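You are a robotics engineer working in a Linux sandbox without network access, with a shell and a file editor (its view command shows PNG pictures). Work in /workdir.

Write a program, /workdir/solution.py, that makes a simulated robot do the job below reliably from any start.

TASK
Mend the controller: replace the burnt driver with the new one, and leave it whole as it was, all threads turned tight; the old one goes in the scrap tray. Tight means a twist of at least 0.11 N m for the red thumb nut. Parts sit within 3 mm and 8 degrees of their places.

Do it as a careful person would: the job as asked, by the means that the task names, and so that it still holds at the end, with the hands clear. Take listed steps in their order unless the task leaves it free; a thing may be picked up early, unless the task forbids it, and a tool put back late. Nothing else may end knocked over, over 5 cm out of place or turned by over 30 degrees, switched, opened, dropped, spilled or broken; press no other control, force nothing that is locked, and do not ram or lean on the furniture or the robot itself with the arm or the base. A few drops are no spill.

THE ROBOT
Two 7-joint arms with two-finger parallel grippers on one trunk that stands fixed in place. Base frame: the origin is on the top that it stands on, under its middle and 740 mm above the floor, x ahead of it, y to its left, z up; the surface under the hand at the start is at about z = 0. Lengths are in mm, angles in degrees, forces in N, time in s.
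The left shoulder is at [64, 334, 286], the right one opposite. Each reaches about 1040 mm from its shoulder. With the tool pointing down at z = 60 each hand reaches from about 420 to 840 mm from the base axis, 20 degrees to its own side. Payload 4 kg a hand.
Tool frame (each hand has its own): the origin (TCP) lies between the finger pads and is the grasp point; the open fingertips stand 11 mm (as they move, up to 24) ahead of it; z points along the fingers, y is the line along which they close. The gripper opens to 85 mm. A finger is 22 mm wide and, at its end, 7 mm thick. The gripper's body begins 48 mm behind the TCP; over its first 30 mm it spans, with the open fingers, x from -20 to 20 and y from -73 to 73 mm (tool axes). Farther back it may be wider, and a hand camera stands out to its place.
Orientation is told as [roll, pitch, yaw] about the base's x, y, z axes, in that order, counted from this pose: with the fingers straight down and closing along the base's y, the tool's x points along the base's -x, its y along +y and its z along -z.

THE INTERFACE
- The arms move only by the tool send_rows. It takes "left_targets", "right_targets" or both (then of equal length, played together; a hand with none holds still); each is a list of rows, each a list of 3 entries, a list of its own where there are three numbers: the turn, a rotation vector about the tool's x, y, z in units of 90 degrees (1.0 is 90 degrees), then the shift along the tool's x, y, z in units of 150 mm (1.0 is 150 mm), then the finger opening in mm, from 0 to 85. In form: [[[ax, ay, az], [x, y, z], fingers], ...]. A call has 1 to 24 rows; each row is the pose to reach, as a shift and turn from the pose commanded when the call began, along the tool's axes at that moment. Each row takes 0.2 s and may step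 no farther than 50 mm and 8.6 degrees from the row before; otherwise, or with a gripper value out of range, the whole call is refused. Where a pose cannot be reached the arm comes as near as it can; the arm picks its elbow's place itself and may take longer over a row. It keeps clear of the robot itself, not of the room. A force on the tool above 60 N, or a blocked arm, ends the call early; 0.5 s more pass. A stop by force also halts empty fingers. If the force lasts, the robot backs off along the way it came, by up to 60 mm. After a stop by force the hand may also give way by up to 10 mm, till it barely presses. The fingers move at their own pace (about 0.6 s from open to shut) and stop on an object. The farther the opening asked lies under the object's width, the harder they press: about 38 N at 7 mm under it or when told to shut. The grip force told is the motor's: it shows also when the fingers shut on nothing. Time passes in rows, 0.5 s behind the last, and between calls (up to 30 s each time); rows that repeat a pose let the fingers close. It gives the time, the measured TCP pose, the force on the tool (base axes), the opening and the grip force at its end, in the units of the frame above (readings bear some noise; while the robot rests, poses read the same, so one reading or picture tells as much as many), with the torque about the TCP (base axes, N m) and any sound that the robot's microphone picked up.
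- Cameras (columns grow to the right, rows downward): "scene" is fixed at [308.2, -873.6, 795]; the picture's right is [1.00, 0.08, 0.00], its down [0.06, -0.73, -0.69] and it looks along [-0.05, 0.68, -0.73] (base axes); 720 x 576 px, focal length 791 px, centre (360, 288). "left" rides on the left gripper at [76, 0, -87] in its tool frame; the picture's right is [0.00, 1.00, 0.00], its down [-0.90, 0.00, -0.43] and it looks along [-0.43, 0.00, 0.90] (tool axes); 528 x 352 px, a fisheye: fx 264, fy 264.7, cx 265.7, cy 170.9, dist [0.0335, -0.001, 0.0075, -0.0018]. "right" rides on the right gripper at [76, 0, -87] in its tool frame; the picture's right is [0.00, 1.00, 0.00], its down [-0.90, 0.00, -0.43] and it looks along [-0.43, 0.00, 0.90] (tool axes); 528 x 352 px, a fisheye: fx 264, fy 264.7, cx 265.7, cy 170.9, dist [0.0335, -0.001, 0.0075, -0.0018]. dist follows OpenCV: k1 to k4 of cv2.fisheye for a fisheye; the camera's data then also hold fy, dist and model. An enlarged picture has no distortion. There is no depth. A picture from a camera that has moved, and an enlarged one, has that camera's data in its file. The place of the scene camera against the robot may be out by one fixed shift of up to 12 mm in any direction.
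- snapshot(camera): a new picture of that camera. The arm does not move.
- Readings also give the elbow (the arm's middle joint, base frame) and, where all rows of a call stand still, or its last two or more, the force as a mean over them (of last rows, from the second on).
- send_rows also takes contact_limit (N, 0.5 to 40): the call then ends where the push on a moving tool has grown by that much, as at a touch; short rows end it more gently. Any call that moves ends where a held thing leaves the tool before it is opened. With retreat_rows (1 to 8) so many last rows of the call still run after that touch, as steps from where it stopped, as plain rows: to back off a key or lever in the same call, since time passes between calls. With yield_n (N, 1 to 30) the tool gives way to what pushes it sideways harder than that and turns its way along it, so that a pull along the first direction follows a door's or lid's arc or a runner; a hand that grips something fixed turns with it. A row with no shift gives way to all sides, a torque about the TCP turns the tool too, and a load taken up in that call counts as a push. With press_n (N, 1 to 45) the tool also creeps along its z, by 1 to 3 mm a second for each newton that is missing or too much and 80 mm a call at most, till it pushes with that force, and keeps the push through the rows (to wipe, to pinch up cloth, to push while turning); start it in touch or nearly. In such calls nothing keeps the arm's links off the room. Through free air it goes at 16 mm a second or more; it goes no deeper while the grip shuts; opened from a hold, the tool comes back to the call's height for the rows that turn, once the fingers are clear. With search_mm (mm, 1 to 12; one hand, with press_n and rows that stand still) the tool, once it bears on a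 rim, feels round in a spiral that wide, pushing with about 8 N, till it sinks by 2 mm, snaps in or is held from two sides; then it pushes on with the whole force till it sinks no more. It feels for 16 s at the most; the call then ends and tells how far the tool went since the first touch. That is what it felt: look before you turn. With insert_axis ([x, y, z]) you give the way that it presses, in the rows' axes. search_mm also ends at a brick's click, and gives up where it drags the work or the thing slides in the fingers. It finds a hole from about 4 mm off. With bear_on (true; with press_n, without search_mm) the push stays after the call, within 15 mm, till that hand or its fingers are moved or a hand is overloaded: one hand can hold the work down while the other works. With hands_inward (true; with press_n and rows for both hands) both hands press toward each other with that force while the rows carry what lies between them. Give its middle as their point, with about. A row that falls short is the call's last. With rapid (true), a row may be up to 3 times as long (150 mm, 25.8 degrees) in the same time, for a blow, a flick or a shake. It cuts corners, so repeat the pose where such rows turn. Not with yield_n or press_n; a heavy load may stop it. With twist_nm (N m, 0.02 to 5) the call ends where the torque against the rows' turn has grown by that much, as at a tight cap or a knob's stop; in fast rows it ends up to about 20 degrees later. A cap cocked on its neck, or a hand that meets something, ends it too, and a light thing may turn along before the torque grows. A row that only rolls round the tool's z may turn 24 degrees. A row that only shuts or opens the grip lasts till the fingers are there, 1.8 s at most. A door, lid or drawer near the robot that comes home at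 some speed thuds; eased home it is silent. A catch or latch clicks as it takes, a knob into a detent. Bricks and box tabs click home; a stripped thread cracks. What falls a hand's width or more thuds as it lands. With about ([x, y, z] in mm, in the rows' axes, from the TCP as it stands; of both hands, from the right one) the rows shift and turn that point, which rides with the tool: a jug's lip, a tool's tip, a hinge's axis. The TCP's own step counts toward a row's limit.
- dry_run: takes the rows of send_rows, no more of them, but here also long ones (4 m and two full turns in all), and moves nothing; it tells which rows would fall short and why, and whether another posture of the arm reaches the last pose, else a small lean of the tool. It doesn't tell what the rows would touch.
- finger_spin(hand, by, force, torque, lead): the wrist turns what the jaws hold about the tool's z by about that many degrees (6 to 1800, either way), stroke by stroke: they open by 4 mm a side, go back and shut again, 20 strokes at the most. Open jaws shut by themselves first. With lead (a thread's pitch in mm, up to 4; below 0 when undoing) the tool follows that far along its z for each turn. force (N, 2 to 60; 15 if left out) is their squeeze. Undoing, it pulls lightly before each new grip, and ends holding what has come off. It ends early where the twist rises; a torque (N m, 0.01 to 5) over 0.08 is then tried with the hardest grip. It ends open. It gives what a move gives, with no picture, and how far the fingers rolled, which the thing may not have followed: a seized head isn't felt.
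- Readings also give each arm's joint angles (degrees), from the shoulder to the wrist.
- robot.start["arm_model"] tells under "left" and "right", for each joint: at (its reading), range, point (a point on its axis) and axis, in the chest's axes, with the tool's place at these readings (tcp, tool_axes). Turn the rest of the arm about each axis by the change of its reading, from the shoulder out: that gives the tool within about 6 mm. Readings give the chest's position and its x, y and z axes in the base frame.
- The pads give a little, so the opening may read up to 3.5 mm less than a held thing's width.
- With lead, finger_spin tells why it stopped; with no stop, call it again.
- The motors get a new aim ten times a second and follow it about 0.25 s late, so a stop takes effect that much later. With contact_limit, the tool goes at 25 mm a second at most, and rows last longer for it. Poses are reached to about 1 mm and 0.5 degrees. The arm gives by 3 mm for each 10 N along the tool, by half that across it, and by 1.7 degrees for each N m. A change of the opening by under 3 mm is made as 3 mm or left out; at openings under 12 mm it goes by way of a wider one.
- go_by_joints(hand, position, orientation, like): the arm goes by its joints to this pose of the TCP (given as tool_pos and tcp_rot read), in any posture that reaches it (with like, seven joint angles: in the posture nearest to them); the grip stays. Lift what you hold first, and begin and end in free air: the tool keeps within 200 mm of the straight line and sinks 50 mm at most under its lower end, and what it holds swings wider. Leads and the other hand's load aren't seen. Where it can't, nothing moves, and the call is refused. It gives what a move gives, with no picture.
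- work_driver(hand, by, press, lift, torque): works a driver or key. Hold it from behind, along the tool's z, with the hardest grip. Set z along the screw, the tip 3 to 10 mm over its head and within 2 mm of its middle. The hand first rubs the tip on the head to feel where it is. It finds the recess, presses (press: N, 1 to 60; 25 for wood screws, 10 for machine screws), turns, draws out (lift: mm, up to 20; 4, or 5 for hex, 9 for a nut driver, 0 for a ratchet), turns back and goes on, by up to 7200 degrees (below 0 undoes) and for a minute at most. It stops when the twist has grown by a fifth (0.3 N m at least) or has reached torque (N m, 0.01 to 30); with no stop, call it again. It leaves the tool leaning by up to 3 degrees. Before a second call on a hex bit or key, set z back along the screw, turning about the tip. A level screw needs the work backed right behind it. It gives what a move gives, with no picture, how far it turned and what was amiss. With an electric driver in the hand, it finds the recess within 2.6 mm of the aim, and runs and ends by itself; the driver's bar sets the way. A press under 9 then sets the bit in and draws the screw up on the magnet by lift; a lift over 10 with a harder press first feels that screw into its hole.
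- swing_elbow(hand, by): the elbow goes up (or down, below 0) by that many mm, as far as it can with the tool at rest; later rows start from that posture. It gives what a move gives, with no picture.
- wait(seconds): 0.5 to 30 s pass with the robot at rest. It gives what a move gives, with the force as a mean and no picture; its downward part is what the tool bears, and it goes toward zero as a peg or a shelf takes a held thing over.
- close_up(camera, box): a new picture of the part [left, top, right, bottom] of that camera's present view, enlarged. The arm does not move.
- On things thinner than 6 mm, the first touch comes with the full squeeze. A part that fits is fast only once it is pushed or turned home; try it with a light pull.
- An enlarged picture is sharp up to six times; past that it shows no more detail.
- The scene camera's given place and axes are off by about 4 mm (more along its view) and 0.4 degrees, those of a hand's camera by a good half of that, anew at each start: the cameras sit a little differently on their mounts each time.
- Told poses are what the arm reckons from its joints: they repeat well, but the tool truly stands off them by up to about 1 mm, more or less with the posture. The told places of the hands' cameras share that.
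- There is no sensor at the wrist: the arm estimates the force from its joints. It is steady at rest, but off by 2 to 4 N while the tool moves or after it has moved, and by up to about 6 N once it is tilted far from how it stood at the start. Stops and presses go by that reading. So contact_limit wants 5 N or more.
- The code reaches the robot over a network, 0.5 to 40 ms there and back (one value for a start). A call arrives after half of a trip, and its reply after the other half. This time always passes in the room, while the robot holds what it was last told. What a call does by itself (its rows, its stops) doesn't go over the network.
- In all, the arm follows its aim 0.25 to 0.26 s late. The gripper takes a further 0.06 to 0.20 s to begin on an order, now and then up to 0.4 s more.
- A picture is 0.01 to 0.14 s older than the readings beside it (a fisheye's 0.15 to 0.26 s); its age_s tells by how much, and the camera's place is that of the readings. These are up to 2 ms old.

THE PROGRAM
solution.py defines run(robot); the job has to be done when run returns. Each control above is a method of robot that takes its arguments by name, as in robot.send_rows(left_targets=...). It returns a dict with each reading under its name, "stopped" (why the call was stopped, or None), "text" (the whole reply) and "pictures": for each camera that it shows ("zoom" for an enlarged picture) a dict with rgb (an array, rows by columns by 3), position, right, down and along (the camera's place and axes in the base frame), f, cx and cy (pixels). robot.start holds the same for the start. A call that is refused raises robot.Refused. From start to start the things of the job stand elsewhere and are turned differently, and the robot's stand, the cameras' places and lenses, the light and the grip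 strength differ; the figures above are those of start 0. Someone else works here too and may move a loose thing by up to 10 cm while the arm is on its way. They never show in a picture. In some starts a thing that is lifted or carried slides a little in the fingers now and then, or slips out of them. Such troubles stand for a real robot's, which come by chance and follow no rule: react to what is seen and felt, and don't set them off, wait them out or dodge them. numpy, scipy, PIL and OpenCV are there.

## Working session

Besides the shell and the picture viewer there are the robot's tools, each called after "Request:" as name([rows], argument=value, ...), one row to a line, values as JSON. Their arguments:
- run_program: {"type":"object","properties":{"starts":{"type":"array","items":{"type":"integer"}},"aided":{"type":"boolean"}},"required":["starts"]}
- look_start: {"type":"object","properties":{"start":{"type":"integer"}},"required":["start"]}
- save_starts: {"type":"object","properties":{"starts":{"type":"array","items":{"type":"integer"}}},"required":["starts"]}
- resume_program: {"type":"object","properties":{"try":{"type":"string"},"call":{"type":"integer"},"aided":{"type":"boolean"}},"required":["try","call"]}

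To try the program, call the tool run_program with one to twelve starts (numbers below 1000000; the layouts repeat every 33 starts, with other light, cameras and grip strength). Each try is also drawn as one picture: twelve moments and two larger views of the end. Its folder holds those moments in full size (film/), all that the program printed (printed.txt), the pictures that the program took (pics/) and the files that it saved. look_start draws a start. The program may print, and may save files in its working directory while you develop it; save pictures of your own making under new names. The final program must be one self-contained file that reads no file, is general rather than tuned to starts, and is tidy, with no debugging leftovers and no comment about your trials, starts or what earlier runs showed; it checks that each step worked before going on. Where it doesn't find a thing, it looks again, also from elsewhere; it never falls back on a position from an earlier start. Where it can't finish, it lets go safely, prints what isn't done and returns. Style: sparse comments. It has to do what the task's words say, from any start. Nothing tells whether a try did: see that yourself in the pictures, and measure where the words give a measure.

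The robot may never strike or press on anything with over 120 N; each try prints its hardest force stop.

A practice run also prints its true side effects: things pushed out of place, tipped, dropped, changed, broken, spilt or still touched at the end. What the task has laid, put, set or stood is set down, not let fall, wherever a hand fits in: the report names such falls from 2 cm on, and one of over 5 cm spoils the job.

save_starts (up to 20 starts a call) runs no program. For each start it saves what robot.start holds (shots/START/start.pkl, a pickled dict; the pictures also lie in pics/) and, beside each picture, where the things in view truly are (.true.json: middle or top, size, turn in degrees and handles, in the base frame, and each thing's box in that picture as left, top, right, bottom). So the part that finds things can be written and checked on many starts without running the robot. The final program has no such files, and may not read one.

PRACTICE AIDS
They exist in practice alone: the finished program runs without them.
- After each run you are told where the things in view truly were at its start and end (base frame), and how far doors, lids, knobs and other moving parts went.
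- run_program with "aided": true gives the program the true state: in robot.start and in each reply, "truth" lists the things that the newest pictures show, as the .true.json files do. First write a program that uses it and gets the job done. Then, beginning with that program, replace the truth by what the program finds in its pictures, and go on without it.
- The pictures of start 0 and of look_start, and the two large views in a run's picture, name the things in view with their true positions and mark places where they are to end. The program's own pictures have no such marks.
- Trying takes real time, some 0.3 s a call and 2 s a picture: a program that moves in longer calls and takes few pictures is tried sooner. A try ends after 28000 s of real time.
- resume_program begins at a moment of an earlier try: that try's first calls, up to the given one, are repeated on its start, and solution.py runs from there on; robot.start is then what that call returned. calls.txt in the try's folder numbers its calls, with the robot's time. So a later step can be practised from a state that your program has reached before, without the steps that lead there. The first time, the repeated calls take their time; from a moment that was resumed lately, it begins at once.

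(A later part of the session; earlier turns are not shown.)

```bash
cd /workdir && cat src/8_job.py; cat dev/hook.py dev/build.py dev/lg.py
```

```text
STROKE_ROW = 22.5
STROKE_OPENING, TIGHTENING_GRIP = 29, 13.5


class Job(Hands):
    """The steps of the repair. Each looks at how things stand, so it can be tried again."""

    def __init__(self, robot):
        super().__init__(robot)
        self.socket_x = None
        self.hood_seat = level(0, 0, HOOD_SEAT)

    def survey(self):
        for arm in self.arms:
            arm.line(arm.frame_at(np.r_[arm.stance[:2], max(arm.stance[2], REST_HEIGHT), arm.stance[3], 0]))
            arm.settle()
        room = self.room
        views = [self.hand_view(arm) for arm in self.arms]
        scene = self.scene_view()
        for _ in range(4):
            leaflet, score = match(views + [scene], LEAFLET_PATTERN, (150, 0, 0), 700, range(0, 360, 4), 8)
            if score > 0.4:
                room.leaflet = leaflet
                break
            views.append(self.scout(room.cells[~room.table & (length(room.cells - (150, 0, 0)) < 450)]))
        room.place_walls()
        wanted = (self.controller, self.tray, self.spare)
        for thing in wanted:
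            thing.frame = self.spot(thing, views + [scene], 750)
        for thing in wanted:
            if thing.frame is None:
                self.locate(thing)
        self.refine_survey(scene)
        for nut in self.nuts:
            nut.frame = self.nut_seat(nut)

    def refine_survey(self, scene):
        """A hand's camera is better placed than the scene's, and tells by how much that one is out."""
        room, controller = self.room, self.controller
        view = self.scout(controller.frame(lattice((-110, 0, 110), (-110, 0, 110), 0)))
        near, far = (self.spot(controller, [one], 60) for one in (view, scene))
        controller.frame = near or controller.frame
        if near and far and apart(near, far) < 30:
            self.scene_shift += near.p - far.p
            scene.camera = scene.camera.shifted(near.p - far.p)
        if room.leaflet:
            yaws = room.leaflet.yaw + np.arange(-4, 5, 2)
            room.leaflet, _ = match([view, scene], LEAFLET_PATTERN, room.leaflet.p, 40, yaws)

    def nut_seat(self, nut):
        return self.controller.frame @ level(nut.stud_x, 0, NUT_SEAT)

    def socket(self):
        return self.controller.frame @ level(self.socket_x, 0, DRIVER_SEAT)

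    def stroke_room(self, arm, nut, seat):
        """The middle yaw and the half angle of the longest stroke that the arm can make, and its worth."""
        toward = bearing(seat.p - arm.shoulder) + 180
        for half in (67.5, 45, 33, 22.5):
            swept = np.linspace(-half, half, 9)
            yaws = toward + np.arange(half - 150, 151 - half, 10)
            room = []
            for yaw in yaws:
                stances = holding_stances([(*seat.p, yaw + turn) for turn in swept], (*nut.handle, 0, 0))
                turning = self.room.clearance(arm, stances, STROKE_OPENING, lean=2.5, swing=0.8 * np.abs(swept) + 10)
                room.append(min(turning.min(), self.rate(arm, nut, stances[4:5])[0]))
            scores = np.minimum(room, 18) - np.abs(yaws - toward) / 20 - 100 * (np.array(room) < 2)
            if scores.max() > -50:
                return yaws[scores.argmax()], half, half / 3 + scores.max()
        return toward, 0, -np.inf

    def choose_stroke(self, nut, seat):
        choices = []
        for arm in self.arms:
            yaw, half, worth = self.stroke_room(arm, nut, seat)
            grip = np.array([*nut.handle, yaw - seat.yaw, 0])
            cramped = 8 * ramp(length(seat.p[:2] - arm.shoulder[:2]), 330, 230)
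            effort = self.effort(arm, holding_stances(place_of(seat), grip))[0]
            choices.append((worth - cramped - effort / 2, arm, grip, half))
        worth, *choice = max(choices, key=lambda choice: choice[0])
        if np.isinf(worth):
            raise Trouble("neither hand has room to turn a thumb nut")
        return choice

    def stroke(self, arm, axis, half, rise, squeeze, **options):
        """Lets go of a nut, turns back, grips it and turns it from -half to half while it rises."""
        def sweep_to(begin, end, z_begin, z_end):
            n = int(max(np.ceil(abs(end - begin) / STROKE_ROW - 0.05), 1))
            steps = np.linspace((z_begin, begin), (z_end, end), n + 1)[1:]
            return [axis @ level(0, 0, z, turn) for z, turn in steps]

        now = axis.inverse() @ arm.frame
        axis = arm.frame @ level(0, 0, -now.p[2], -now.yaw)
        back = sweep_to(now.yaw, -half, now.p[2], 0)
        forth = sweep_to(-half, half, 0, rise)
        frames = [arm.frame] + back + [back[-1]] * 2
        orders = [STROKE_OPENING] * (len(frames) - 1) + [squeeze]
        if options:
            return arm.send(frames, orders) or arm.send(forth, **options)
        return arm.send(frames + forth, orders + [squeeze] * len(forth))

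    def centred(self, arm, nut, axis, z):
        """Opens the fingers and gives the axis for the next strokes, where the nut is seen to be."""
        arm.fingers(STROKE_OPENING)
        arm.settle(0.3)
        nut.frame = level(*axis.p[:2], z, nut.frame.yaw)
        if not self.measure(nut, arm, doubt=6) or apart(nut.frame, axis) > 6:
            arm.rise(HOVER)
            raise Trouble("a thumb nut is no longer between the fingers")
        axis = Frame(nut.frame(nut.handle), axis.R)
        arm.line(axis @ level(0, 0, 0, (axis.inverse() @ arm.frame).yaw))
        return axis

    def unscrew(self, nut):
        if nut.frame.p[2] < 8:
            return
        nut.frame = level(*self.nut_seat(nut).p[:2], nut.frame.p[2])
        arm, grip, half = self.approach(nut, lambda: self.choose_stroke(nut, nut.frame))
        self.go_down_to(arm, nut, grip)
        axis, height, turns = arm.frame, nut.frame.p[2] - NUT_SEAT, half / 180
        for count in range(1, int(13 / turns)):
            rise = np.clip(THREAD_LENGTH + 0.3 - height, 0, THREAD_PITCH * turns)
            self.stroke(arm, axis, half, rise, TIGHTENING_GRIP if count < 3 else nut.squeeze)
            height += THREAD_PITCH * turns
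            axis, nut.frame = axis.shifted(rise * UP), nut.frame.shifted(rise * UP)
            if height > THREAD_LENGTH + 0.3 and arm.grips(nut):
                gripped = arm.frame
                if not arm.rise(12, 1.5, contact_limit=7) and arm.grips(nut):
                    arm.load, nut.held = nut, Frame(-np.array(nut.handle))
                    return self.put_aside(arm)
                arm.fingers(STROKE_OPENING)
                arm.line(gripped)
            if count * turns % 1.5 < turns or not arm.grips(nut):
                axis = self.centred(arm, nut, axis, nut.frame.p[2])
        arm.fingers(nut.opening)
        raise Trouble("a thumb nut does not come off")

    def take_off_hood(self):
        controller, hood = self.controller, self.hood
        if controller.pattern is not OPEN_PATTERN:
            controller.pattern, hood.frame = HOODED_PATTERN, controller.frame @ self.hood_seat
            arm, grip, _ = self.approach(hood, lambda: self.choose_grip(hood, None))
            controller.frame = hood.frame @ self.hood_seat.inverse()
            self.go_down_to(arm, hood, grip)
            self.grasp(arm, hood)
            self.lift(arm)
            controller.pattern = OPEN_PATTERN
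            self.put_aside(arm)

    def look_at_controller(self, arm=None, yaw=None):
        """Measures the controller from above; a hand that holds the hood looks past it."""
        controller = self.controller
        for attempt in range(5):
            choices = []
            for one in [arm] if arm else self.arms:
                offsets = [(35, -115), (35, 115)] if one.load is self.hood else [(45, 0)]
                for offset in offsets:
                    stances = holding_stances(turned_places(controller.frame.p), (*offset, TRAVEL_HEIGHT, 0, 0))
                    room = self.room.clearance(one, stances, 85, one.load, lean=5)
                    cost = self.effort(one, stances) + self.room.random.random(len(stances)) * 3 * attempt
                    cost += 0 if yaw is None else np.abs(wrap(stances[:, 3] - yaw)) / 12
                    choices += zip(np.minimum(room, 15) - cost, [one] * len(stances), stances)
            _, one, stance = max(choices, key=lambda choice: choice[0])
            self.use(one)
            self.travel(one, stance, None if one.load else 85)
            if self.socket_x is None:
                self.find_front(one)
            if self.measure(controller, one):
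                return one
            self.locate(controller, one)
        raise Trouble("the controller cannot be made out")

    def find_front(self, arm):
        """Only the open controller shows which way round it stands."""
        controller = self.controller
        found = self.spot(controller, [self.hand_view(arm)], 150)
        if found and abs(wrap(found.yaw - controller.frame.yaw)) > 90:
            self.hood_seat = level(0, 0, 0, 180) @ self.hood_seat
            for nut in self.nuts:
                nut.stud_x = -nut.stud_x
        controller.frame = found or controller.frame

    def find_burnt(self):
        arm = self.look_at_controller()
        sinks = [self.controller.frame(lattice(x + np.linspace(-6, 6, 9), (-2, 2.5, 7), 40)) for x in SOCKETS_X]
        view = arm.picture(np.vstack(sinks), border=30)
        purple = np.array([votes([view], "purple", sink).mean() for sink in sinks])
        if np.sort(purple)[1] - purple.min() < 0.5:
            raise Trouble("no driver looks burnt")
        self.socket_x = SOCKETS_X[purple.argmin()]

    def tray_goals(self):
        return dict.fromkeys(self.arms, turned_places(self.tray.frame(lattice((-20, 0, 20), 0, 4)), 30))

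    def pull_burnt(self):
        burnt, controller = self.burnt, self.controller
        for _ in range(5):
            burnt.frame = self.socket()
            arm, grip, _ = self.choose_grip(burnt, self.tray_goals())
            self.hover(arm, holding_stances(place_of(burnt.frame), grip)[0], burnt.opening)
            if not self.measure(controller, arm, doubt=-15):
                self.locate(controller, arm)
            elif apart(self.socket(), burnt.frame) < 6:
                burnt.frame = self.socket()
                self.go_down_to(arm, burnt, grip)
                self.grasp(arm, burnt)
                self.lift(arm)
                controller.filled.remove(self.socket_x)
                return arm
        raise Trouble("the controller cannot be made out")

    def scrap_burnt(self):
        burnt = self.burnt
        arm = self.pull_burnt() if self.socket_x in self.controller.filled else self.fetch(burnt, self.tray_goals())
        for _ in range(6):
            places = self.tray_goals()[arm]
            stances = holding_stances(places, stance_of(burnt.held.inverse()))
            room = self.rate(arm, burnt, stances)
            if room.max() <= 0:
                self.put_aside(arm, self.tray_goals())
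                arm = self.fetch(burnt, self.tray_goals())
                continue
            best = (np.minimum(room, 15) - self.effort(arm, stances) - 100 * (room <= 0)).argmax()
            self.hover(arm, stances[best], height=TRAVEL_HEIGHT - stances[best, 2])
            expected = self.tray.frame
            self.locate(self.tray, arm)
            if apart(self.tray.frame, expected) < 10:
                return self.set_down(arm, level(*places[best]).shifted(self.tray.frame.p - expected.p))
        raise Trouble("the scrap tray cannot be reached")

    def fit_spare(self):
        spare, controller = self.spare, self.controller
        arm = self.fetch(spare, dict.fromkeys(self.arms, place_of(self.socket())))
        for _ in range(5):
            expected = self.socket()
            self.hover(arm, self.holding_at(arm, expected), height=50)
            if not self.measure(controller, arm, doubt=-15):
                self.locate(controller, arm)
            elif apart(self.socket(), expected) < 6:
                break
        self.measure_held(arm)
        arm.line(arm.frame_at(self.holding_at(arm, self.socket())).shifted(26 * UP))
        arm.rise(-16, 5, contact_limit=8)
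        self.measure_held(arm)
        self.measure(controller, arm, doubt=-25)
        short = self.lower(arm, self.socket(), start=9, force=27, beyond=18)
        if short > 2.5:
            arm.rise(30)
            self.put_aside(arm)
            raise Trouble("the new driver does not go in")
        controller.filled.append(self.socket_x)
        self.let_go(arm, self.socket())
        self.measure(controller, arm, doubt=-15)

    def put_on_hood(self):
        hood, controller = self.hood, self.controller
        arm = self.fetch(hood, dict.fromkeys(self.arms, place_of(controller.frame @ self.hood_seat)))
        self.look_at_controller(arm, self.holding_at(arm, controller.frame @ self.hood_seat)[3])
        seat = controller.frame @ self.hood_seat
        self.hover(arm, self.holding_at(arm, seat), height=60)
        self.measure_held(arm)
        arm.line(arm.frame_at(self.holding_at(arm, seat)).shifted(55 * UP))
        arm.rise(-38, 5, contact_limit=7)
        short = self.lower(arm, seat, start=17, force=8)
        if short > 2.5:
            arm.rise(60)
            self.put_aside(arm)
            raise Trouble("the hood does not go on")
        controller.pattern = HOODED_PATTERN
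        self.let_go(arm, seat)

    def screw_on(self, nut):
        controller = self.controller
        arm, grip, half = self.choose_stroke(nut, self.nut_seat(nut))
        self.fetch(nut, {arm: turned_places(self.nut_seat(nut).p)})
        for _ in range(5):
            expected = self.nut_seat(nut)
            yaw, half, _ = self.stroke_room(arm, nut, expected)
            self.hover(arm, np.r_[expected(nut.handle), yaw, 0])
            if not self.measure(controller, arm, doubt=0):
                self.locate(controller, arm)
            elif apart(self.nut_seat(nut), expected) < 6:
                break
        self.measure_held(arm)
        start = level(*self.nut_seat(nut).p + THREAD_LENGTH * UP, yaw)
        nut.held = Frame(nut.held.p)
        short = self.lower(arm, start, start=9)
        if short > 2.5:
            arm.rise(30)
            self.put_aside(arm)
            raise Trouble("a thumb nut does not go over its stud")
        nut.frame, nut.held, arm.load = start, None, None
        axis, turns = Frame(start(nut.handle), arm.frame.R), half / 180
        arm.send([axis @ level(0, 0, -1 - t * THREAD_PITCH / 360, -t) for t in np.linspace(0, half, 6)[1:]])
        stops = 0
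        for count in range(1, int(9 / turns)):
            rise = -np.clip(nut.frame.p[2] - NUT_SEAT, 0, THREAD_PITCH * turns)
            stops += bool(self.stroke(arm, axis, -half, rise, TIGHTENING_GRIP, twist_nm=0.25))
            axis, nut.frame = axis.shifted(rise * UP), nut.frame.shifted(rise * UP)
            if stops >= 3:
                break
            if count * turns % 1.5 < turns or stops:
                axis = self.centred(arm, nut, axis, nut.frame.p[2])
        arm.fingers(nut.opening)
        arm.rise(HOVER)

    def withdraw(self):
        for arm in sorted(self.arms, key=lambda arm: arm.frame.p[2]):
            self.rest(arm)

    def steps(self):
        first, second = self.nuts
        return [("find the parts", self.survey),
                ("take off the first thumb nut", lambda: self.unscrew(first)),
                ("take off the second thumb nut", lambda: self.unscrew(second)),
                ("take off the hood", self.take_off_hood),
                ("find the burnt driver", self.find_burnt),
                ("put the burnt driver in the scrap tray", self.scrap_burnt),
                ("fit the new driver", self.fit_spare),
                ("put the hood back", self.put_on_hood),
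                ("tighten the second thumb nut", lambda: self.screw_on(second)),
                ("tighten the first thumb nut", lambda: self.screw_on(first)),
                ("take the hands away", self.withdraw)]

    def free_hands(self):
        for arm in self.arms:
            if arm.load:
                self.put_aside(arm)

    def attempt(self, name, step):
        for _ in range(3):
            try:
                self.free_hands()
                step()
                return True
            except (Trouble, self.robot.Refused) as trouble:
                print(f"{name}: {trouble}")
        return False


def run(robot):
    job = Job(robot)
    steps = job.steps()
    while steps and job.attempt(*steps[0]):
        steps.pop(0)
    print("Not done: " + "; ".join(name for name, _ in steps) if steps else "The controller is mended.")
import pickle, traceback, builtins, time, os
_S = {'n': 0, 'truth': None, 'step': ''}
def log(*a):
    with open('log.txt', 'a') as f: builtins.print(*a, file=f)
def print(*a):
    log('PRINT', *a); builtins.print(str(a[0])[:110])
def _f(v, n=1): return ' '.join(f'{x:.{n}f}' for x in v)
def _fr(f): return 'None' if f is None else f'{_f(f.p)} y{f.yaw:.1f} t{f.tilt:.1f}'
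_N = {'plotter controller': 'C', 'fan hood': 'H', 'driver': 'D', 'burnt driver': 'B', 'red thumb nut': 'N', 'scrap tray': 'T', 'leaflet': 'L'}
class Proxy:
    def __init__(s, r): s.r = r; s.start = r.start; s.Refused = r.Refused
    def __getattr__(s, name):
        def call(**k):
            try: r = getattr(s.r, name)(**k)
            except s.r.Refused as e: log('REFUSED', name, e); raise
            _S['n'] += 1
            h = k.get('hand') or ('left' if 'left_targets' in k else 'right' if 'right_targets' in k else None)
            fs = [f.name for f in traceback.extract_stack()[:-1] if f.name not in ('call', 'send', 'line', 'w', '<lambda>')][-2:]
            if h:
                o = {a: b for a, b in k.items() if not a.endswith('targets') and a != 'hand'}
                extra = ' '.join(l for l in r['text'].split('\n') if not l.startswith(('left', 'right', 'chest', 'clock', 'stopped', 'truth')))[:150]
                log(f"#{_S['n']} t{r['clock']} {'/'.join(fs)} {h[0]}{len(k.get(h + '_targets', []))} {o or ''} p {_f(r[h + '_tool_pos'])} r {_f(r[h + '_tcp_rot'])} F {_f(r[h + '_wrist_force'])} Tz {r[h + '_wrist_torque'][2]} o{r[h + '_opening']} g{r[h + '_finger_force']} q {_f(r[h + '_joint angles'], 0)}", ('STOP ' + r['stopped'][:130]) if r['stopped'] else '', extra)
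            else:
                _S['truth'] = r.get('truth')
                log(f"#{_S['n']} t{r.get('clock')} {'/'.join(fs)} {name} {k.get('camera')}", 'TRUE', ' | '.join(f"{_N[t['name']]} {_f(t['centre'], 0)} y{t['yaw']:.0f} t{t['tilt']}" for t in r.get('truth') or [] if 'centre' in t and t['name'] in _N))
            return r
        return call
def _wrap(cls, name, after):
    old = getattr(cls, name)
    def w(*a, **k):
        r = old(*a, **k); after(r, *a); return r
    setattr(cls, name, w)
def _keep(v):
    if not hasattr(v, 'n'): v.n = _S['n']; v.truth = _S['truth']
def _dump(v, **k):
    os.makedirs('v', exist_ok=True)
    d = dict(v.__dict__); d['colours'] = None; d['clear'] = cv2.imencode('.png', v.clear.astype(np.uint8))[1]; d['rgb'] = cv2.imencode('.png', v.rgb)[1]; d['camera'] = (v.camera.p, v.camera.R)
    pickle.dump((d, k), open(f'v/{v.n:04d}_{k["kind"]}.pkl', 'wb'))
_wrap(View, '__init__', lambda r, v, *a: (_keep(v), _S.update(view=v)))
_fit = fit
def fit(view, parts, guess, *a, **k):
    r = _fit(view, parts, guess, *a, **k); view.best = max(getattr(view, 'best', 0), r[1]); return r
_match = match
def match(views, pattern, *a, **k):
    r = _match(views, pattern, *a, **k); log('   match', [n for n, p in globals().items() if p is pattern][0], _fr(r[0]), f'{r[1]:.2f}'); return r
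_pr = lambda f: None if f is None else (f.p, f.R)
def _meas(r, s, t, arm, *a):
    v = _S['view']; log('   MEASURE', t.name, r, _fr(t.frame), f'share {v.best:.2f}')
    _dump(v, kind=t.name.split()[0] + ('open' if t.pattern is OPEN_PATTERN else ''), frame=_pr(t.frame), hand=_pr(arm.frame), side=arm.side, ok=r, filled=list(s.controller.filled), step=_S['step'])
def _held(r, s, arm, *a):
    v = _S['view']; t = arm.load; log('   HELD', t.name, r, _f(stance_of(t.held.inverse())), f'tilt {t.held.tilt:.1f} share {v.best:.2f}')
    _dump(v, kind='held' + t.name.split()[0], frame=_pr(arm.frame @ t.held), hand=_pr(arm.frame), side=arm.side, ok=r)
def _cal(r, s, arm):
    v = _S['view']; log('   CAL', arm.side, arm.calibrated, _f(arm.mount.p), f'{v.best:.2f}'); _dump(v, kind='cal', hand=_pr(arm.frame), opening=arm.read('opening'), mount=_pr(arm.mount), side=arm.side)
_wrap(Sight, 'measure', _meas); _wrap(Sight, 'measure_held', _held); _wrap(Sight, 'calibrate', _cal)
_wrap(Sight, 'scene_view', lambda v, *a: _dump(v, kind='scene')); _wrap(Sight, 'hand_view', lambda v, *a: _dump(v, kind='wide'))
_wrap(Sight, 'spot', lambda r, s, t, *a: t.pattern or log('   spot', t.name, _fr(r)))
_wrap(Hands, 'choose_grip', lambda r, s, t, *a: log('   grip', t.name, r[0].side, _f(r[1]), r[2]))
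_wrap(Job, 'choose_stroke', lambda r, *a: log('   stroke', r[0].side, _f(r[1]), r[2]))
_wrap(Hands, 'lower', lambda r, *a: log(f'   lower short {r:.1f}'))
_wrap(Job, 'stroke', lambda r, s, arm, *a: log('   swivel %.0f' % arm.elbow_aside()[0]) if _S['n'] % 5 == 0 else 0)
_att = Job.attempt
def _attempt(s, name, step):
    log('=====', name); _S['step'] = name
    rb = s.robot; s.robot = None
    for a in s.arms: a.robot = None
    try: pickle.dump(_state(s), open(f'state_{_S["n"]}.pkl', 'wb'))
    finally:
        s.robot = rb
        for a in s.arms: a.robot = rb
    return _att(s, name, step)
def _state(s):
    import io
    class P(pickle.Pickler):
        def persistent_id(p, o):
            if isinstance(o, type) and globals().get(o.__name__) is o: return o.__name__
            if isinstance(o, list):
                for n in ('OPEN_PATTERN', 'CLOSED_PATTERN', 'HOODED_PATTERN'):
                    if globals()[n] is o: return n
    b = io.BytesIO(); P(b).dump(s); import zlib; return zlib.compress(b.getvalue(), 1)
Job.attempt = _attempt
_run = run
RESUME = None
def run(robot):
    try:
        if RESUME:
            import io, zlib
            class U(pickle.Unpickler):
                def persistent_load(p, n): return globals()[n]
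            old = U(io.BytesIO(zlib.decompress(pickle.load(open(f'/workdir/runs/{RESUME[0]}/state_{RESUME[1]}.pkl', 'rb'))))).load(); _S['n'] = RESUME[1]
            def init(s, rb):
                s.__dict__.update(old.__dict__); s.robot = rb
                for a in s.arms: a.robot = rb
            Job.__init__ = init; st = Job.steps; Job.steps = lambda s: st(s)[RESUME[2]:RESUME[3]]
        _run(Proxy(robot))
    except Exception: log(traceback.format_exc()); builtins.print('EXC', traceback.format_exc()[-250:])
import glob,sys
src='\n\n'.join(open(f).read().rstrip('\n')+'\n' for f in sorted(glob.glob('/workdir/src/*.py')))
open('/workdir/dev/sol.py','w').write(src)
if len(sys.argv)>1:
    if sys.argv[1]!='final':
        for f in sys.argv[1:]: src+='\n\n'+open(f'/workdir/dev/{f}.py').read()
    open('/workdir/solution.py','w').write(src)
import sys,re,glob
# lg.py run from to [things] [-q]
a=sys.argv[1:]; d=glob.glob(f'/workdir/runs/*{a[0]}')[-1] if not a[0].startswith('runs') else a[0]
lo,hi=int(a[1]),int(a[2]); th=a[3] if len(a)>3 else ''; n=0
for l in open(d+'/log.txt'):
    l=l.rstrip(); m=re.match(r'#(\d+)',l)
    if m: n=int(m[1])
    if not lo<=n<=hi: continue
    if 'TRUE' in l:
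        h,t=l.split('TRUE'); l=h.split()[0]+' '+' '.join(h.split()[-2:])+' '+'|'.join(x.strip() for x in t.split('|') if x.strip()[:1] in th and x.strip())
    if '-q' not in a: l=re.sub(r' q( -?\d+){7}','',l)
    l=re.sub(r"\{'(\w)\w+': ([\d.]+)\}",r'\1\2',l); l=l.replace('_PATTERN','').replace(' t0.0','').replace('  ',' ')
    print(l[:200])
```

```bash
cd /workdir && grep -n "=====\|PRINT\|CAL" runs/017_start25/log.txt | cut -c1-150; grep -n "=====\|PRINT\|CAL" runs/017_start27/log.txt | cut -c1-150; cat dev/ov.py
```

```text
1:===== find the parts
13:   CAL right True -73.7 -0.7 104.9 0.86
19:===== take off the first thumb nut
78:===== take off the second thumb nut
137:===== take off the hood
151:PRINT take off the hood: the hood slipped out
152:===== find the burnt driver
188:PRINT find the burnt driver: the controller is nowhere to be seen
224:PRINT find the burnt driver: the controller is nowhere to be seen
257:PRINT find the burnt driver: the controller is nowhere to be seen
258:PRINT Not done: find the burnt driver; put the burnt driver in the scrap tray; fit the new driver; put the hood back; tighten the second thumb nut
1:===== find the parts
14:   CAL left True -75.1 1.3 105.7 0.82
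22:===== take off the first thumb nut
28:   CAL right True -76.9 -1.1 111.2 0.87
87:===== take off the second thumb nut
144:===== take off the hood
172:===== find the burnt driver
180:===== put the burnt driver in the scrap tray
200:===== fit the new driver
240:PRINT fit the new driver: the new driver does not go in
270:===== put the hood back
293:===== tighten the second thumb nut
321:PRINT tighten the second thumb nut: a thumb nut does not go over its stud
341:PRINT tighten the second thumb nut: row 1 steps farther than a row can; nothing moved
369:PRINT tighten the second thumb nut: a thumb nut does not go over its stud
370:PRINT Not done: tighten the second thumb nut; tighten the first thumb nut; take the hands away
import sys,pickle; sys.path.insert(0,'/workdir/dev')
from sol import *
from PIL import Image
np.set_printoptions(precision=2,suppress=True,linewidth=200)
def overlay(v,parts,f,text=''):
    im=v.rgb.copy(); im[v.clear<.5]=(im[v.clear<.5]*.7+(0,0,60)).astype(np.uint8)
    if f is not None:
        pr=edge_probes(v,parts,f)
        if pr:
            for u in pr[1]: cv2.circle(im,(int((u[0]-.5)*4),int((u[1]-.5)*4)),5,(0,255,255),-1,cv2.LINE_AA,2)
    cv2.putText(im,text,(3,16),0,.55,(255,255,0),1); return im
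def sheet(ims,cols=4,w=440,out='/workdir/pics/m.jpg'):
    ims=[cv2.resize(i,(w,int(i.shape[0]*w/i.shape[1])),interpolation=cv2.INTER_AREA) for i in ims]; h=max(i.shape[0] for i in ims)
    M=np.zeros((-(-len(ims)//cols)*h,cols*w,3),np.uint8)
    for k,i in enumerate(ims): M[k//cols*h:k//cols*h+i.shape[0],k%cols*w:k%cols*w+w]=i
    Image.fromarray(M).save(out,quality=88)
def bundle(data,pf,x0,sig,fr,reaches=(2,1.2,.8,.6,.5,.4,.4),names=None):
    """data: list of (view,frame[,extra]); pf(x,frame,view,*extra)->parts with fixed topology"""
    x=np.array(x0,float); sig=np.array(sig,float); F=[d[1] for d in data]; fr=np.array(fr,float); mv=np.zeros((len(F),6)); n=len(x)
    for reach in reaches:
        rows=[];rhs=[]
        for i,d in enumerate(data):
            v=d[0]; f=F[i]; parts=pf(x,f,v,*d[2:]); sc=v.scale(f.p); local,pix,nor,idx=edge_probes(v,parts,f)
            dparts=[pf(x+.01*e,f,v,*d[2:]) for e in np.eye(n)]
            for k in set(idx):
                o=idx==k; off,seen=edge_offsets(v,parts[k][1],pix[o],nor[o],max(reach*sc,2)); g=seen&np.isfinite(off)
                if not g.any(): continue
                L=local[o][g]; w=f(L); u=pix[o][g]; nn=nor[o][g]
                S=np.stack([((v.project(w+.01*e)-u)*nn).sum(1)*100 for e in np.eye(3)],1)
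                P=parts[k][0]; ri=cv2.convexHull(v.project(f(P)).astype(np.float32),returnPoints=False)[:,0]; rj=np.roll(ri,-1)
                A=P[ri];B=P[rj]; t=np.clip(((L[:,None]-A)*(B-A)).sum(-1)/(((B-A)**2).sum(-1)+1e-9),0,1); e=length(A+t[...,None]*(B-A)-L[:,None]).argmin(1); t=t[np.arange(len(L)),e][:,None]
                J=np.zeros((len(L),n+6*len(F)))
                for m in range(n):
                    D=(dparts[m][k][0]-P)*100; J[:,m]=(((D[ri[e]]*(1-t)+D[rj[e]]*t)@f.R.T)*S).sum(1)*sig[m]
                J[:,n+6*i:n+6*i+6]=np.hstack([S,np.radians(np.cross(w-f.p,S))])*fr
                rows.append(J/sc); rhs.append(off[g]/sc)
        J=np.vstack(rows); r=np.concatenate(rhs); st=np.zeros(J.shape[1]); prior=np.r_[(x-x0)/np.maximum(sig,1e-9),mv.ravel()]
        for wd in (1,.6,.4,.3):
            W=1/(1+((r-J@st)/(wd*reach))**2)**2/.25**2; st=np.linalg.solve((J.T*W)@J+np.eye(len(st)),(J.T*W)@r-prior)
        x+=st[:n]*sig; s=st[n:].reshape(-1,6); mv+=s
        F=[Frame(f.p+(c*fr)[:3],spin((c*fr)[3:])@f.R) for f,c in zip(F,s)]
    res=np.abs(r-J@st); sd=np.sqrt(np.diag(np.linalg.inv((J.T*W)@J+np.eye(len(st)))))[:n]*sig
    print(' '.join(f'{a}={b:.2f}({c:.2f})' for a,b,c in zip(names.split(),x,sd)),'| med res %.3f p80 %.3f'%(np.median(res),np.percentile(res,80)))
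    return x,F
import glob
def lv(f):
    d,k=pickle.load(open(f,'rb')); v=View.__new__(View); v.__dict__.update(d); v.rgb=cv2.imdecode(d['rgb'],1); v.clear=cv2.imdecode(d['clear'],0).astype(np.float32); v.camera=Frame(*d['camera'])
    for n in ('frame','hand','mount'):
        if k.get(n): k[n]=Frame(*k[n])
    v.k=k; v.name=f.split('runs/')[-1].replace('_start',':').replace('/v/','#').replace('.pkl',''); return v
def parts_of(v,f=None):
    k=v.k['kind'].replace('held',''); f=f or v.k['frame']; eye=f.inverse()(v.camera.p)
    if k.startswith('controller'):
        c=Controller(); c.filled=v.k['filled']; c.pattern=OPEN_PATTERN if 'open' in k else HOODED_PATTERN; return c.parts(eye)
    return {'thumb':Nut(0),'hood':Hood(),'new':Driver('','purple'),'burnt':Driver('','dark'),'scrap':Tray()}[k].parts(eye)
def show(f):
    v=lv(f)
    return overlay(v,parts_of(v),v.k['frame'],v.name) if v.k.get('frame') else overlay(v,None,None,v.name)
if __name__=='__main__':
    fs=[f for a in sys.argv[3:] for f in sorted(glob.glob('/workdir/runs/%s_start%s/v/*%s*.pkl'%tuple(a.split(':'))))]
    sheet([show(f) for f in fs],int(sys.argv[1]),int(sys.argv[2]))
def state(f):
    import io,zlib,sol
    class U(pickle.Unpickler):
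        def persistent_load(p,n): return getattr(sol,n)
    return U(io.BytesIO(zlib.decompress(pickle.load(open(f,'rb'))))).load()
```

```bash
cd /workdir && python3 dev/lg.py 017_start25 88 115 CH; echo; python3 dev/lg.py 017_start27 150 215 CD
```

```text
#88 t234.6 travel/follow r8 p 222.3 341.6 38.7 r 0.0 0.0 -40.3 F -0.4 1.1 -0.4 Tz -0.1 o20.5 g17.5
#89 t236.2 travel/raise_elbow r0 b250 p 221.9 341.6 38.9 r -0.1 -0.1 -39.8 F 0.0 0.7 1.3 Tz -0.06 o20.5 g16.3
#90 t237.4 travel/raise_elbow r0 b250 p 221.6 341.9 38.7 r -0.1 -0.1 -39.8 F -0.4 1.3 0.2 Tz 0.02 o20.5 g16.7
#91 t238.2 set_down/lower r1 p 221.9 341.9 38.7 r -0.1 -0.1 -39.8 F -0.5 1.3 0.1 Tz 0.02 o20.5 g17.2
#92 t240.9 set_down/lower r11 c6.0 p 222.0 342.8 25.7 r -0.1 0.0 -39.8 F -2.3 -0.1 4.3 Tz 0.05 o20.5 g17.1
  lower short -0.8
#93 t242.2 let_go/fingers r1 p 221.9 342.6 25.5 r -0.2 -0.1 -39.8 F -2.5 1.3 -0.2 Tz 0.05 o35.9 g0.1
#94 t243.2 let_go/rise r2 p 221.7 342.3 58.4 r -0.1 -0.1 -39.8 F -0.6 -0.7 0.3 Tz -0.1 o35.9 g0.1
===== take off the hood
  grip hood right 0.0 0.0 22.0 180.0 0.0 True
#95 t246.1 travel/follow l11 p -16.7 763.8 390.3 r 0.1 0.0 59.7 F 3.6 -1.0 0.8 Tz 0.05 o85.3 g0.1
#96 t249.0 travel/follow r9 p 237.7 270.0 130.2 r 0.0 0.2 -87.2 F -0.8 0.9 0.4 Tz 0.02 o78.3 g0.0
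#97 t251.1 travel/follow r8 p 246.7 198.6 94.6 r -0.1 0.2 -134.0 F -0.8 0.5 0.3 Tz 0.04 o78.3 g0.1
#98 close_up right C 252 195 33 y-134 t0|H 252 195 36 y-134 t0
  match HOOD 248.5 195.5 16.0 y49.0 0.90
  MEASURE hood True 252.1 197.3 16.0 y46.2 share 0.56
#99 t252.0 take_off_hood/go_down_to r1 p 251.8 197.1 84.5 r 0.0 -0.3 -133.8 F -0.8 2.0 0.6 Tz -0.05 o78.3 g0.0
#100 t253.9 take_off_hood/go_down_to r7 c9 p 251.8 196.9 57.2 r 0.0 -0.3 -133.9 F -1.6 1.0 0.4 Tz -0.06 o78.3 g0.1
#101 t255.6 grasp/fingers r1 p 252.2 196.6 57.3 r 0.0 -0.3 -133.9 F -1.1 1.7 1.4 Tz -0.04 o55.9 g20.3
#102 t257.7 lift/rise r8 c30 p 252.2 196.8 81.8 r 0.0 -0.3 -133.9 F -1.0 0.6 -1.0 Tz -0.11 o55.9 g20.5
#103 snapshot scene C 252 195 33 y-134 t0|H 252 196 61 y-134 t0
#104 t260.1 travel/follow r14 p 277.9 114.3 129.3 r -0.3 0.2 -141.1 F -0.6 2.2 -0.3 Tz -0.1 o50.5 g0.0 STOP stopped in row 5 (right hand): the held thing left the tool; the commanded pose is now the m
PRINT take off the hood: the hood slipped out
===== find the burnt driver
#105 t261.7 travel/follow r4 p 219.7 165.2 130.1 r 0.0 -0.3 -134.9 F -1.8 1.2 0.6 Tz -0.02 o85.3 g0.0
#106 snapshot right C 252 195 33 y-134 t0|H 250 194 51 y-134 t17
  match OPEN 366.1 284.8 0.0 y-115.8 0.02
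#107 close_up right C 252 195 33 y-134 t0|H 250 194 51 y-134 t17
  match OPEN 302.6 242.8 0.0 y25.2 -0.48
  MEASURE controller False 252.1 197.3 0.0 y46.2 share 0.00
#108 snapshot right C 252 195 33 y-134 t0|H 250 194 51 y-134 t17
#109 snapshot scene C 252 195 33 y-134 t0|H 250 194 51 y-134 t17
  match OPEN 55.6 -22.7 0.0 y89.2 0.07
#110 t264.0 travel/follow r6 p 245.8 208.1 180.5 r 0.0 0.0 -95.5 F -0.6 1.5 0.6 Tz 0.02 o85.3 g0.0
#111 t265.7 travel/follow r6 p 273.7 250.4 231.1 r -0.2 0.1 -56.2 F 0.1 1.8 0.4 Tz -0.11 o85.3 g0.0
#112 snapshot right C 252 195 33 y-134 t0|H 250 194 51 y-134 t17
  match OPEN -8.4 341.8 0.0 y-139.8 0.00
#113 t267.5 travel/follow r5 p 351.7 216.7 282.2 r 0.0 0.3 -89.1 F -0.5 1.3 1.4 Tz -0.08 o85.3 g0.2
#114 snapshot right C 252 195 33 y-134 t0|H 250 194 51 y-134 t17
  match OPEN 567.1 4.3 0.0 y-168.8 0.08
#115 t269.6 travel/follow r6 p 203.2 137.6 320.6 r 0.2 0.0 -63.3 F -0.2 1.4 -0.9 Tz -0.1 o85.3 g0.0

#150 t311.7 attempt/fit_spare r1 p 234.9 171.9 90.6 r 0.0 1.6 133.6 F 0.5 1.4 -0.7 Tz 0.04 o14.0 g23.7
#151 t313.0 fit_spare/rise r4 c8 p 234.4 172.0 75.1 r 0.0 1.6 133.6 F -0.1 0.9 0.6 Tz 0.11 o14.0 g24.1
#152 close_up right C 234 170 33 y-47 t0|D 212 193 34 y-47 t0|D 256 146 34 y-47 t0|D 233 170 44 y-46 t2
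  HELD new driver True -0.3 2.5 21.7 -179.9 1.7 tilt 1.7 share 0.62
#153 close_up right C 234 170 33 y-47 t0|D 212 193 34 y-47 t0|D 256 146 34 y-47 t0|D 234 170 44 y-46 t2
  match OPEN 232.1 172.5 -0.0 y-44.6 0.47
  MEASURE controller True 234.1 170.4 -0.0 y-47.4 share 0.80
#154 t313.9 fit_spare/lower r1 p 235.2 172.6 73.4 r -0.1 1.6 132.7 F -0.6 1.9 -0.2 Tz 0.03 o14.0 g24.3
#155 t317.7 fit_spare/lower r18 c27 p 235.5 173.1 67.2 r -0.1 1.6 132.8 F -0.8 -0.2 1.6 Tz 0.13 o14.0 g23.9 STOP stopped in row 16 (right hand): the force on the tool changed by as much as was asked; 
  lower short 2.5
#156 t318.4 fit_spare/rise r1 p 235.2 172.9 96.3 r -0.1 1.5 132.8 F -1.3 1.0 -1.3 Tz 0.07 o14.0 g24.3
#157 snapshot scene C 234 170 33 y-47 t0|D 212 193 34 y-47 t0|D 256 146 34 y-47 t0|D 234 170 69 y-47 t1
#158 t321.8 travel/follow r8 p 168.1 74.7 52.4 r 0.3 2.0 139.8 F 0.3 0.2 0.4 Tz 0.13 o14.0 g23.8
#159 t322.6 set_down/lower r1 p 167.9 75.0 53.8 r -0.1 1.5 140.2 F -0.5 0.1 -0.1 Tz -0.03 o14.0 g23.8
#160 t325.3 set_down/lower r11 c6.0 p 168.2 74.6 38.2 r 0.0 1.7 140.2 F -0.5 -0.1 -0.1 Tz 0.2 o14.0 g23.7
  lower short -3.5
#161 t326.4 let_go/fingers r1 p 168.3 74.4 37.3 r 0.1 1.7 140.2 F -0.2 1.9 -0.4 Tz 0.17 o28.1 g0.2
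#162 t327.4 let_go/rise r2 p 168.5 74.9 73.9 r 0.0 1.7 140.2 F 0.3 1.1 -1.1 Tz -0.13 o28.1 g0.0
PRINT fit the new driver: the new driver does not go in
  grip new driver right 0.0 2.5 19.0 180.0 0.0 True
#163 t328.1 hover/travel r1 p 169.5 74.3 75.4 r 0.1 -0.2 139.7 F -0.9 0.5 -2.7 Tz 0.0 o28.1 g0.0
#164 close_up right C 234 170 33 y-47 t0|D 212 193 34 y-47 t0|D 256 146 34 y-47 t0|D 167 70 11 y-40 t0
  spot new driver 168.7 70.1 0.0 y-40.0
  MEASURE new driver True 166.8 70.1 0.0 y-39.4 share 0.98
#165 t328.9 fetch/go_down_to r1 p 168.9 71.9 50.6 r 0.0 -0.2 140.7 F -1.5 0.6 -0.3 Tz 0.04 o28.1 g0.0
#166 t330.1 fetch/go_down_to r3 c9 p 168.0 72.0 38.6 r 0.0 -0.2 140.7 F -2.1 1.2 0.2 Tz 0.02 o28.1 g0.1
#167 t331.7 grasp/fingers r1 p 168.0 72.0 38.9 r 0.0 -0.2 140.7 F -2.1 1.0 0.5 Tz 0.03 o14.0 g23.7
#168 t333.9 travel/follow r8 p 235.8 172.1 112.2 r 0.1 0.1 132.5 F -0.4 -0.4 -0.3 Tz 0.06 o14.0 g23.4
#169 close_up right C 234 170 33 y-47 t0|D 212 193 34 y-47 t0|D 256 146 34 y-47 t0|D 234 170 84 y-47 t1
  match OPEN 232.6 172.9 -0.0 y-45.4 0.50
  MEASURE controller True 233.5 170.2 -0.0 y-46.6 share 0.85
#170 close_up right C 234 170 33 y-47 t0|D 212 193 34 y-47 t0|D 256 146 34 y-47 t0|D 234 170 84 y-47 t1
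  HELD new driver True -0.0 2.6 18.8 -179.9 -0.1 tilt 0.1 share 1.00
#171 t334.9 attempt/fit_spare r1 p 235.2 172.5 87.8 r 0.0 0.1 133.6 F -0.7 1.0 -1.7 Tz 0.01 o14.0 g24.3
#172 t336.2 fit_spare/rise r4 c8 p 235.2 172.0 71.4 r 0.1 0.1 133.5 F -2.2 -0.1 -1.1 Tz 0.3 o14.0 g23.8
#173 close_up right C 234 170 33 y-47 t0|D 212 193 34 y-47 t0|D 256 146 34 y-47 t0|D 234 170 44 y-46 t1
  HELD new driver True -0.3 2.6 18.4 -180.0 -0.2 tilt 0.2 share 0.83
#174 close_up right C 234 170 33 y-47 t0|D 212 193 34 y-47 t0|D 256 146 34 y-47 t0|D 234 170 44 y-46 t1
  match OPEN 236.5 162.2 -0.0 y-39.6 0.45
  MEASURE controller True 233.7 170.4 -0.0 y-46.9 share 0.91
#175 t337.2 fit_spare/lower r1 p 235.5 172.2 70.3 r 0.1 -0.5 133.0 F -2.0 0.6 -0.8 Tz 0.2 o14.0 g23.6
#176 t341.1 fit_spare/lower r18 c27 p 235.7 172.0 60.1 r 0.0 -0.4 133.1 F -0.8 0.2 1.2 Tz 0.2 o14.0 g23.3 STOP stopped in row 17 (right hand): the force on the tool changed by as much as was asked; th
  lower short -1.3
#177 t342.0 let_go/fingers r1 p 235.7 171.9 59.9 r 0.1 -0.4 133.1 F -0.9 0.5 0.8 Tz 0.12 o28.1 g0.1
#178 t342.9 let_go/rise r2 p 235.3 171.5 95.7 r 0.0 -0.4 133.1 F -1.0 -0.4 -1.6 Tz 0.04 o28.1 g0.0
#179 close_up right C 234 170 33 y-47 t0|D 212 193 34 y-47 t0|D 256 146 34 y-47 t0|D 234 170 33 y-47 t1
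  match OPEN 232.2 171.9 -0.0 y-46.9 0.65
  MEASURE controller True 234.4 168.9 -0.0 y-46.6 share 0.79
===== put the hood back
  grip hood right 0.0 0.0 22.0 180.0 0.0 True
#180 t346.7 travel/follow r15 p 366.1 -161.7 78.5 r -0.3 -0.1 100.0 F -1.5 1.9 -0.8 Tz 0.2 o78.1 g0.0
#181 close_up right C 234 170 33 y-47 t0|D 212 193 34 y-47 t0|D 256 146 34 y-47 t0|D 234 170 33 y-47 t1
  match HOOD 369.0 -159.0 0.0 y-80.0 0.90
  MEASURE hood True 366.7 -161.0 0.0 y-80.2 share 0.89
#182 t347.6 fetch/go_down_to r1 p 366.2 -160.9 69.1 r 0.1 0.2 100.0 F -0.8 -0.8 0.8 Tz 0.19 o78.1 g0.1
#183 t349.6 fetch/go_down_to r7 c9 p 367.0 -160.5 41.9 r 0.0 0.2 100.0 F -0.1 -0.2 2.9 Tz 0.16 o78.1 g0.0
#184 t350.7 grasp/fingers r1 p 367.1 -160.5 42.1 r 0.0 0.3 100.0 F -0.8 0.8 1.9 Tz 0.05 o56.2 g22.7
#185 t354.3 travel/follow r15 p 128.5 112.8 129.5 r 0.1 0.1 135.0 F 1.4 0.8 -2.6 Tz -0.19 o56.2 g22.2
#186 close_up right C 234 170 33 y-47 t0|D 212 193 34 y-47 t0|D 256 146 34 y-47 t0|D 234 170 33 y-47 t1
  match OPEN 230.9 172.4 -0.0 y-52.6 0.90
  MEASURE controller True 234.8 170.6 -0.0 y-46.6 share 0.89
#187 t356.0 travel/follow r5 p 234.4 170.7 118.2 r -0.3 0.0 133.5 F -1.0 -0.8 -1.3 Tz 0.07 o56.2 g23.0
#188 close_up right C 234 170 33 y-47 t0|D 212 193 34 y-47 t0|D 256 146 34 y-47 t0|D 234 170 33 y-47 t1
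  HELD hood True -0.1 -0.1 23.3 -179.9 -0.8 tilt 0.8 share 0.76
#189 t356.8 attempt/put_on_hood r1 p 234.8 169.9 114.3 r -0.1 -0.8 133.6 F -0.1 1.2 -1.4 Tz 0.03 o56.2 g22.5
#190 t358.9 put_on_hood/rise r8 c7 p 234.4 170.2 75.7 r -0.1 -0.8 133.6 F -1.1 0.9 -0.7 Tz 0.19 o56.2 g22.5
#191 t359.7 put_on_hood/lower r1 p 234.6 170.4 76.2 r -0.1 -0.8 133.6 F -1.3 0.9 -0.7 Tz 0.19 o56.2 g22.6
#192 t363.0 put_on_hood/lower r14 c8 p 234.1 170.9 58.2 r 0.0 -0.5 133.5 F -1.3 -1.3 4.8 Tz 0.22 o56.2 g22.6
  lower short -1.1
#193 t364.4 let_go/fingers r1 p 234.1 170.7 58.2 r 0.0 -0.5 133.5 F -0.4 0.5 -0.5 Tz 0.26 o78.5 g0.1
#194 t365.5 let_go/rise r3 p 234.3 170.4 92.0 r -0.1 -0.5 133.5 F -1.2 -0.3 -2.3 Tz -0.07 o78.5 g0.1
===== tighten the second thumb nut
  stroke right 0.0 0.0 6.5 289.3 0.0 67.5
  grip thumb nut right 0.0 0.0 6.5 180.0 0.0 True
#195 t368.3 travel/follow r10 p 294.0 324.3 62.5 r 0.2 -0.2 139.8 F -0.5 -0.1 -0.4 Tz 0.0 o36.0 g0.1
#196 close_up right C 234 170 33 y-47 t0|D 212 193 34 y-47 t0|D 256 146 34 y-47 t0|D 234 170 33 y-47 t1
  spot thumb nut 293.3 326.2 0.0 y-40.0
  MEASURE thumb nut True 293.5 326.0 0.0 y-40.0 share 1.00
#197 t369.1 fetch/go_down_to r1 p 293.4 326.3 42.3 r 0.0 -0.2 140.2 F 0.7 1.1 -0.3 Tz -0.03 o36.0 g0.1
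#198 t370.4 fetch/go_down_to r4 c9 p 292.9 325.2 25.3 r 0.1 -0.1 140.2 F -0.8 1.7 0.2 Tz 0.16 o36.0 g0.1
#199 t371.4 grasp/fingers r1 p 293.6 326.3 26.8 r 0.1 -0.1 140.2 F -0.3 1.4 -0.1 Tz 0.14 o20.9 g16.1
#200 t374.0 travel/follow r10 p 287.9 232.7 129.1 r -0.2 -0.1 -172.1 F 0.7 2.0 -0.8 Tz 0.02 o20.9 g16.1
#201 t376.3 travel/follow r9 p 273.4 130.2 118.1 r 0.0 -0.1 -117.3 F 0.1 1.8 0.1 Tz 0.03 o20.9 g16.7
#202 close_up right C 234 170 33 y-47 t0|D 212 193 34 y-47 t0|D 256 146 34 y-47 t0|D 234 170 33 y-47 t1
  match HOODED 230.3 169.1 -0.0 y-49.6 0.71
  MEASURE controller True 233.8 170.3 -0.0 y-46.4 share 0.83
#203 close_up right C 234 170 33 y-47 t0|D 212 193 34 y-47 t0|D 256 146 34 y-47 t0|D 234 170 33 y-47 t1
  HELD thumb nut True -0.4 0.0 8.9 -180.0 -0.4 tilt 0.4 share 0.98
#204 t377.3 screw_on/lower r1 p 272.5 129.1 98.9 r 0.0 -0.2 -117.4 F 0.3 0.9 -1.3 Tz 0.17 o20.9 g16.5
#205 t379.4 screw_on/lower r9 c6.0 p 272.3 129.4 92.7 r 0.0 -0.2 -117.4 F -0.1 -0.8 -0.4 Tz 0.13 o20.9 g16.6 STOP stopped in row 8 (right hand): the force on the tool changed by as much as was asked; 
  lower short 3.1
#206 t380.1 screw_on/rise r1 p 272.0 129.2 123.6 r 0.0 0.0 -117.4 F -1.1 -0.9 -1.4 Tz -0.08 o20.9 g16.6
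#207 snapshot scene C 234 170 33 y-47 t0|D 212 193 34 y-47 t0|D 256 146 34 y-47 t0|D 234 170 33 y-47 t1
#208 t383.5 travel/follow r8 p 167.5 71.6 40.8 r 0.1 0.0 -99.8 F -1.1 1.3 0.0 Tz -0.05 o20.9 g16.3
#209 t384.2 set_down/lower r1 p 167.6 71.3 40.5 r 0.0 -0.1 -99.8 F -1.2 1.0 -0.1 Tz -0.05 o20.9 g16.1
#210 t387.3 set_down/lower r11 c6.0 p 168.2 71.7 26.5 r 0.0 -0.1 -99.8 F 0.0 -0.3 0.5 Tz 0.19 o20.9 g17.0 STOP stopped in row 11 (right hand): the force on the tool changed by as much as was asked; th
  lower short -2.4
#211 t388.2 let_go/fingers r1 p 168.2 71.7 26.4 r 0.0 -0.1 -99.8 F 0.0 0.0 0.1 Tz 0.19 o36.0 g0.1
#212 t389.1 let_go/rise r2 p 168.0 70.9 63.0 r 0.1 0.0 -99.8 F -0.5 -1.1 -1.7 Tz -0.17 o36.0 g0.0
PRINT tighten the second thumb nut: a thumb nut does not go over its stud
  stroke right 0.0 0.0 6.5 289.1 0.0 67.5
  grip thumb nut right 0.0 0.0 6.5 0.0 0.0 True
#213 t390.0 hover/travel r1 p 168.4 71.9 62.9 r 0.0 0.0 -100.3 F 0.0 -1.0 -1.2 Tz -0.17 o36.0 g0.1
#214 close_up right C 234 170 33 y-47 t0|D 212 193 34 y-47 t0|D 256 146 34 y-47 t0|D 234 170 33 y-47 t1
  spot thumb nut 168.1 73.4 0.0 y-100.0
  MEASURE thumb nut True 168.2 73.7 0.0 y-100.0 share 1.00
#215 t390.8 fetch/go_down_to r1 p 167.6 73.3 41.5 r 0.0 -0.1 -100.3 F -1.5 0.0 1.0 Tz 0.0 o36.0 g0.1
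```

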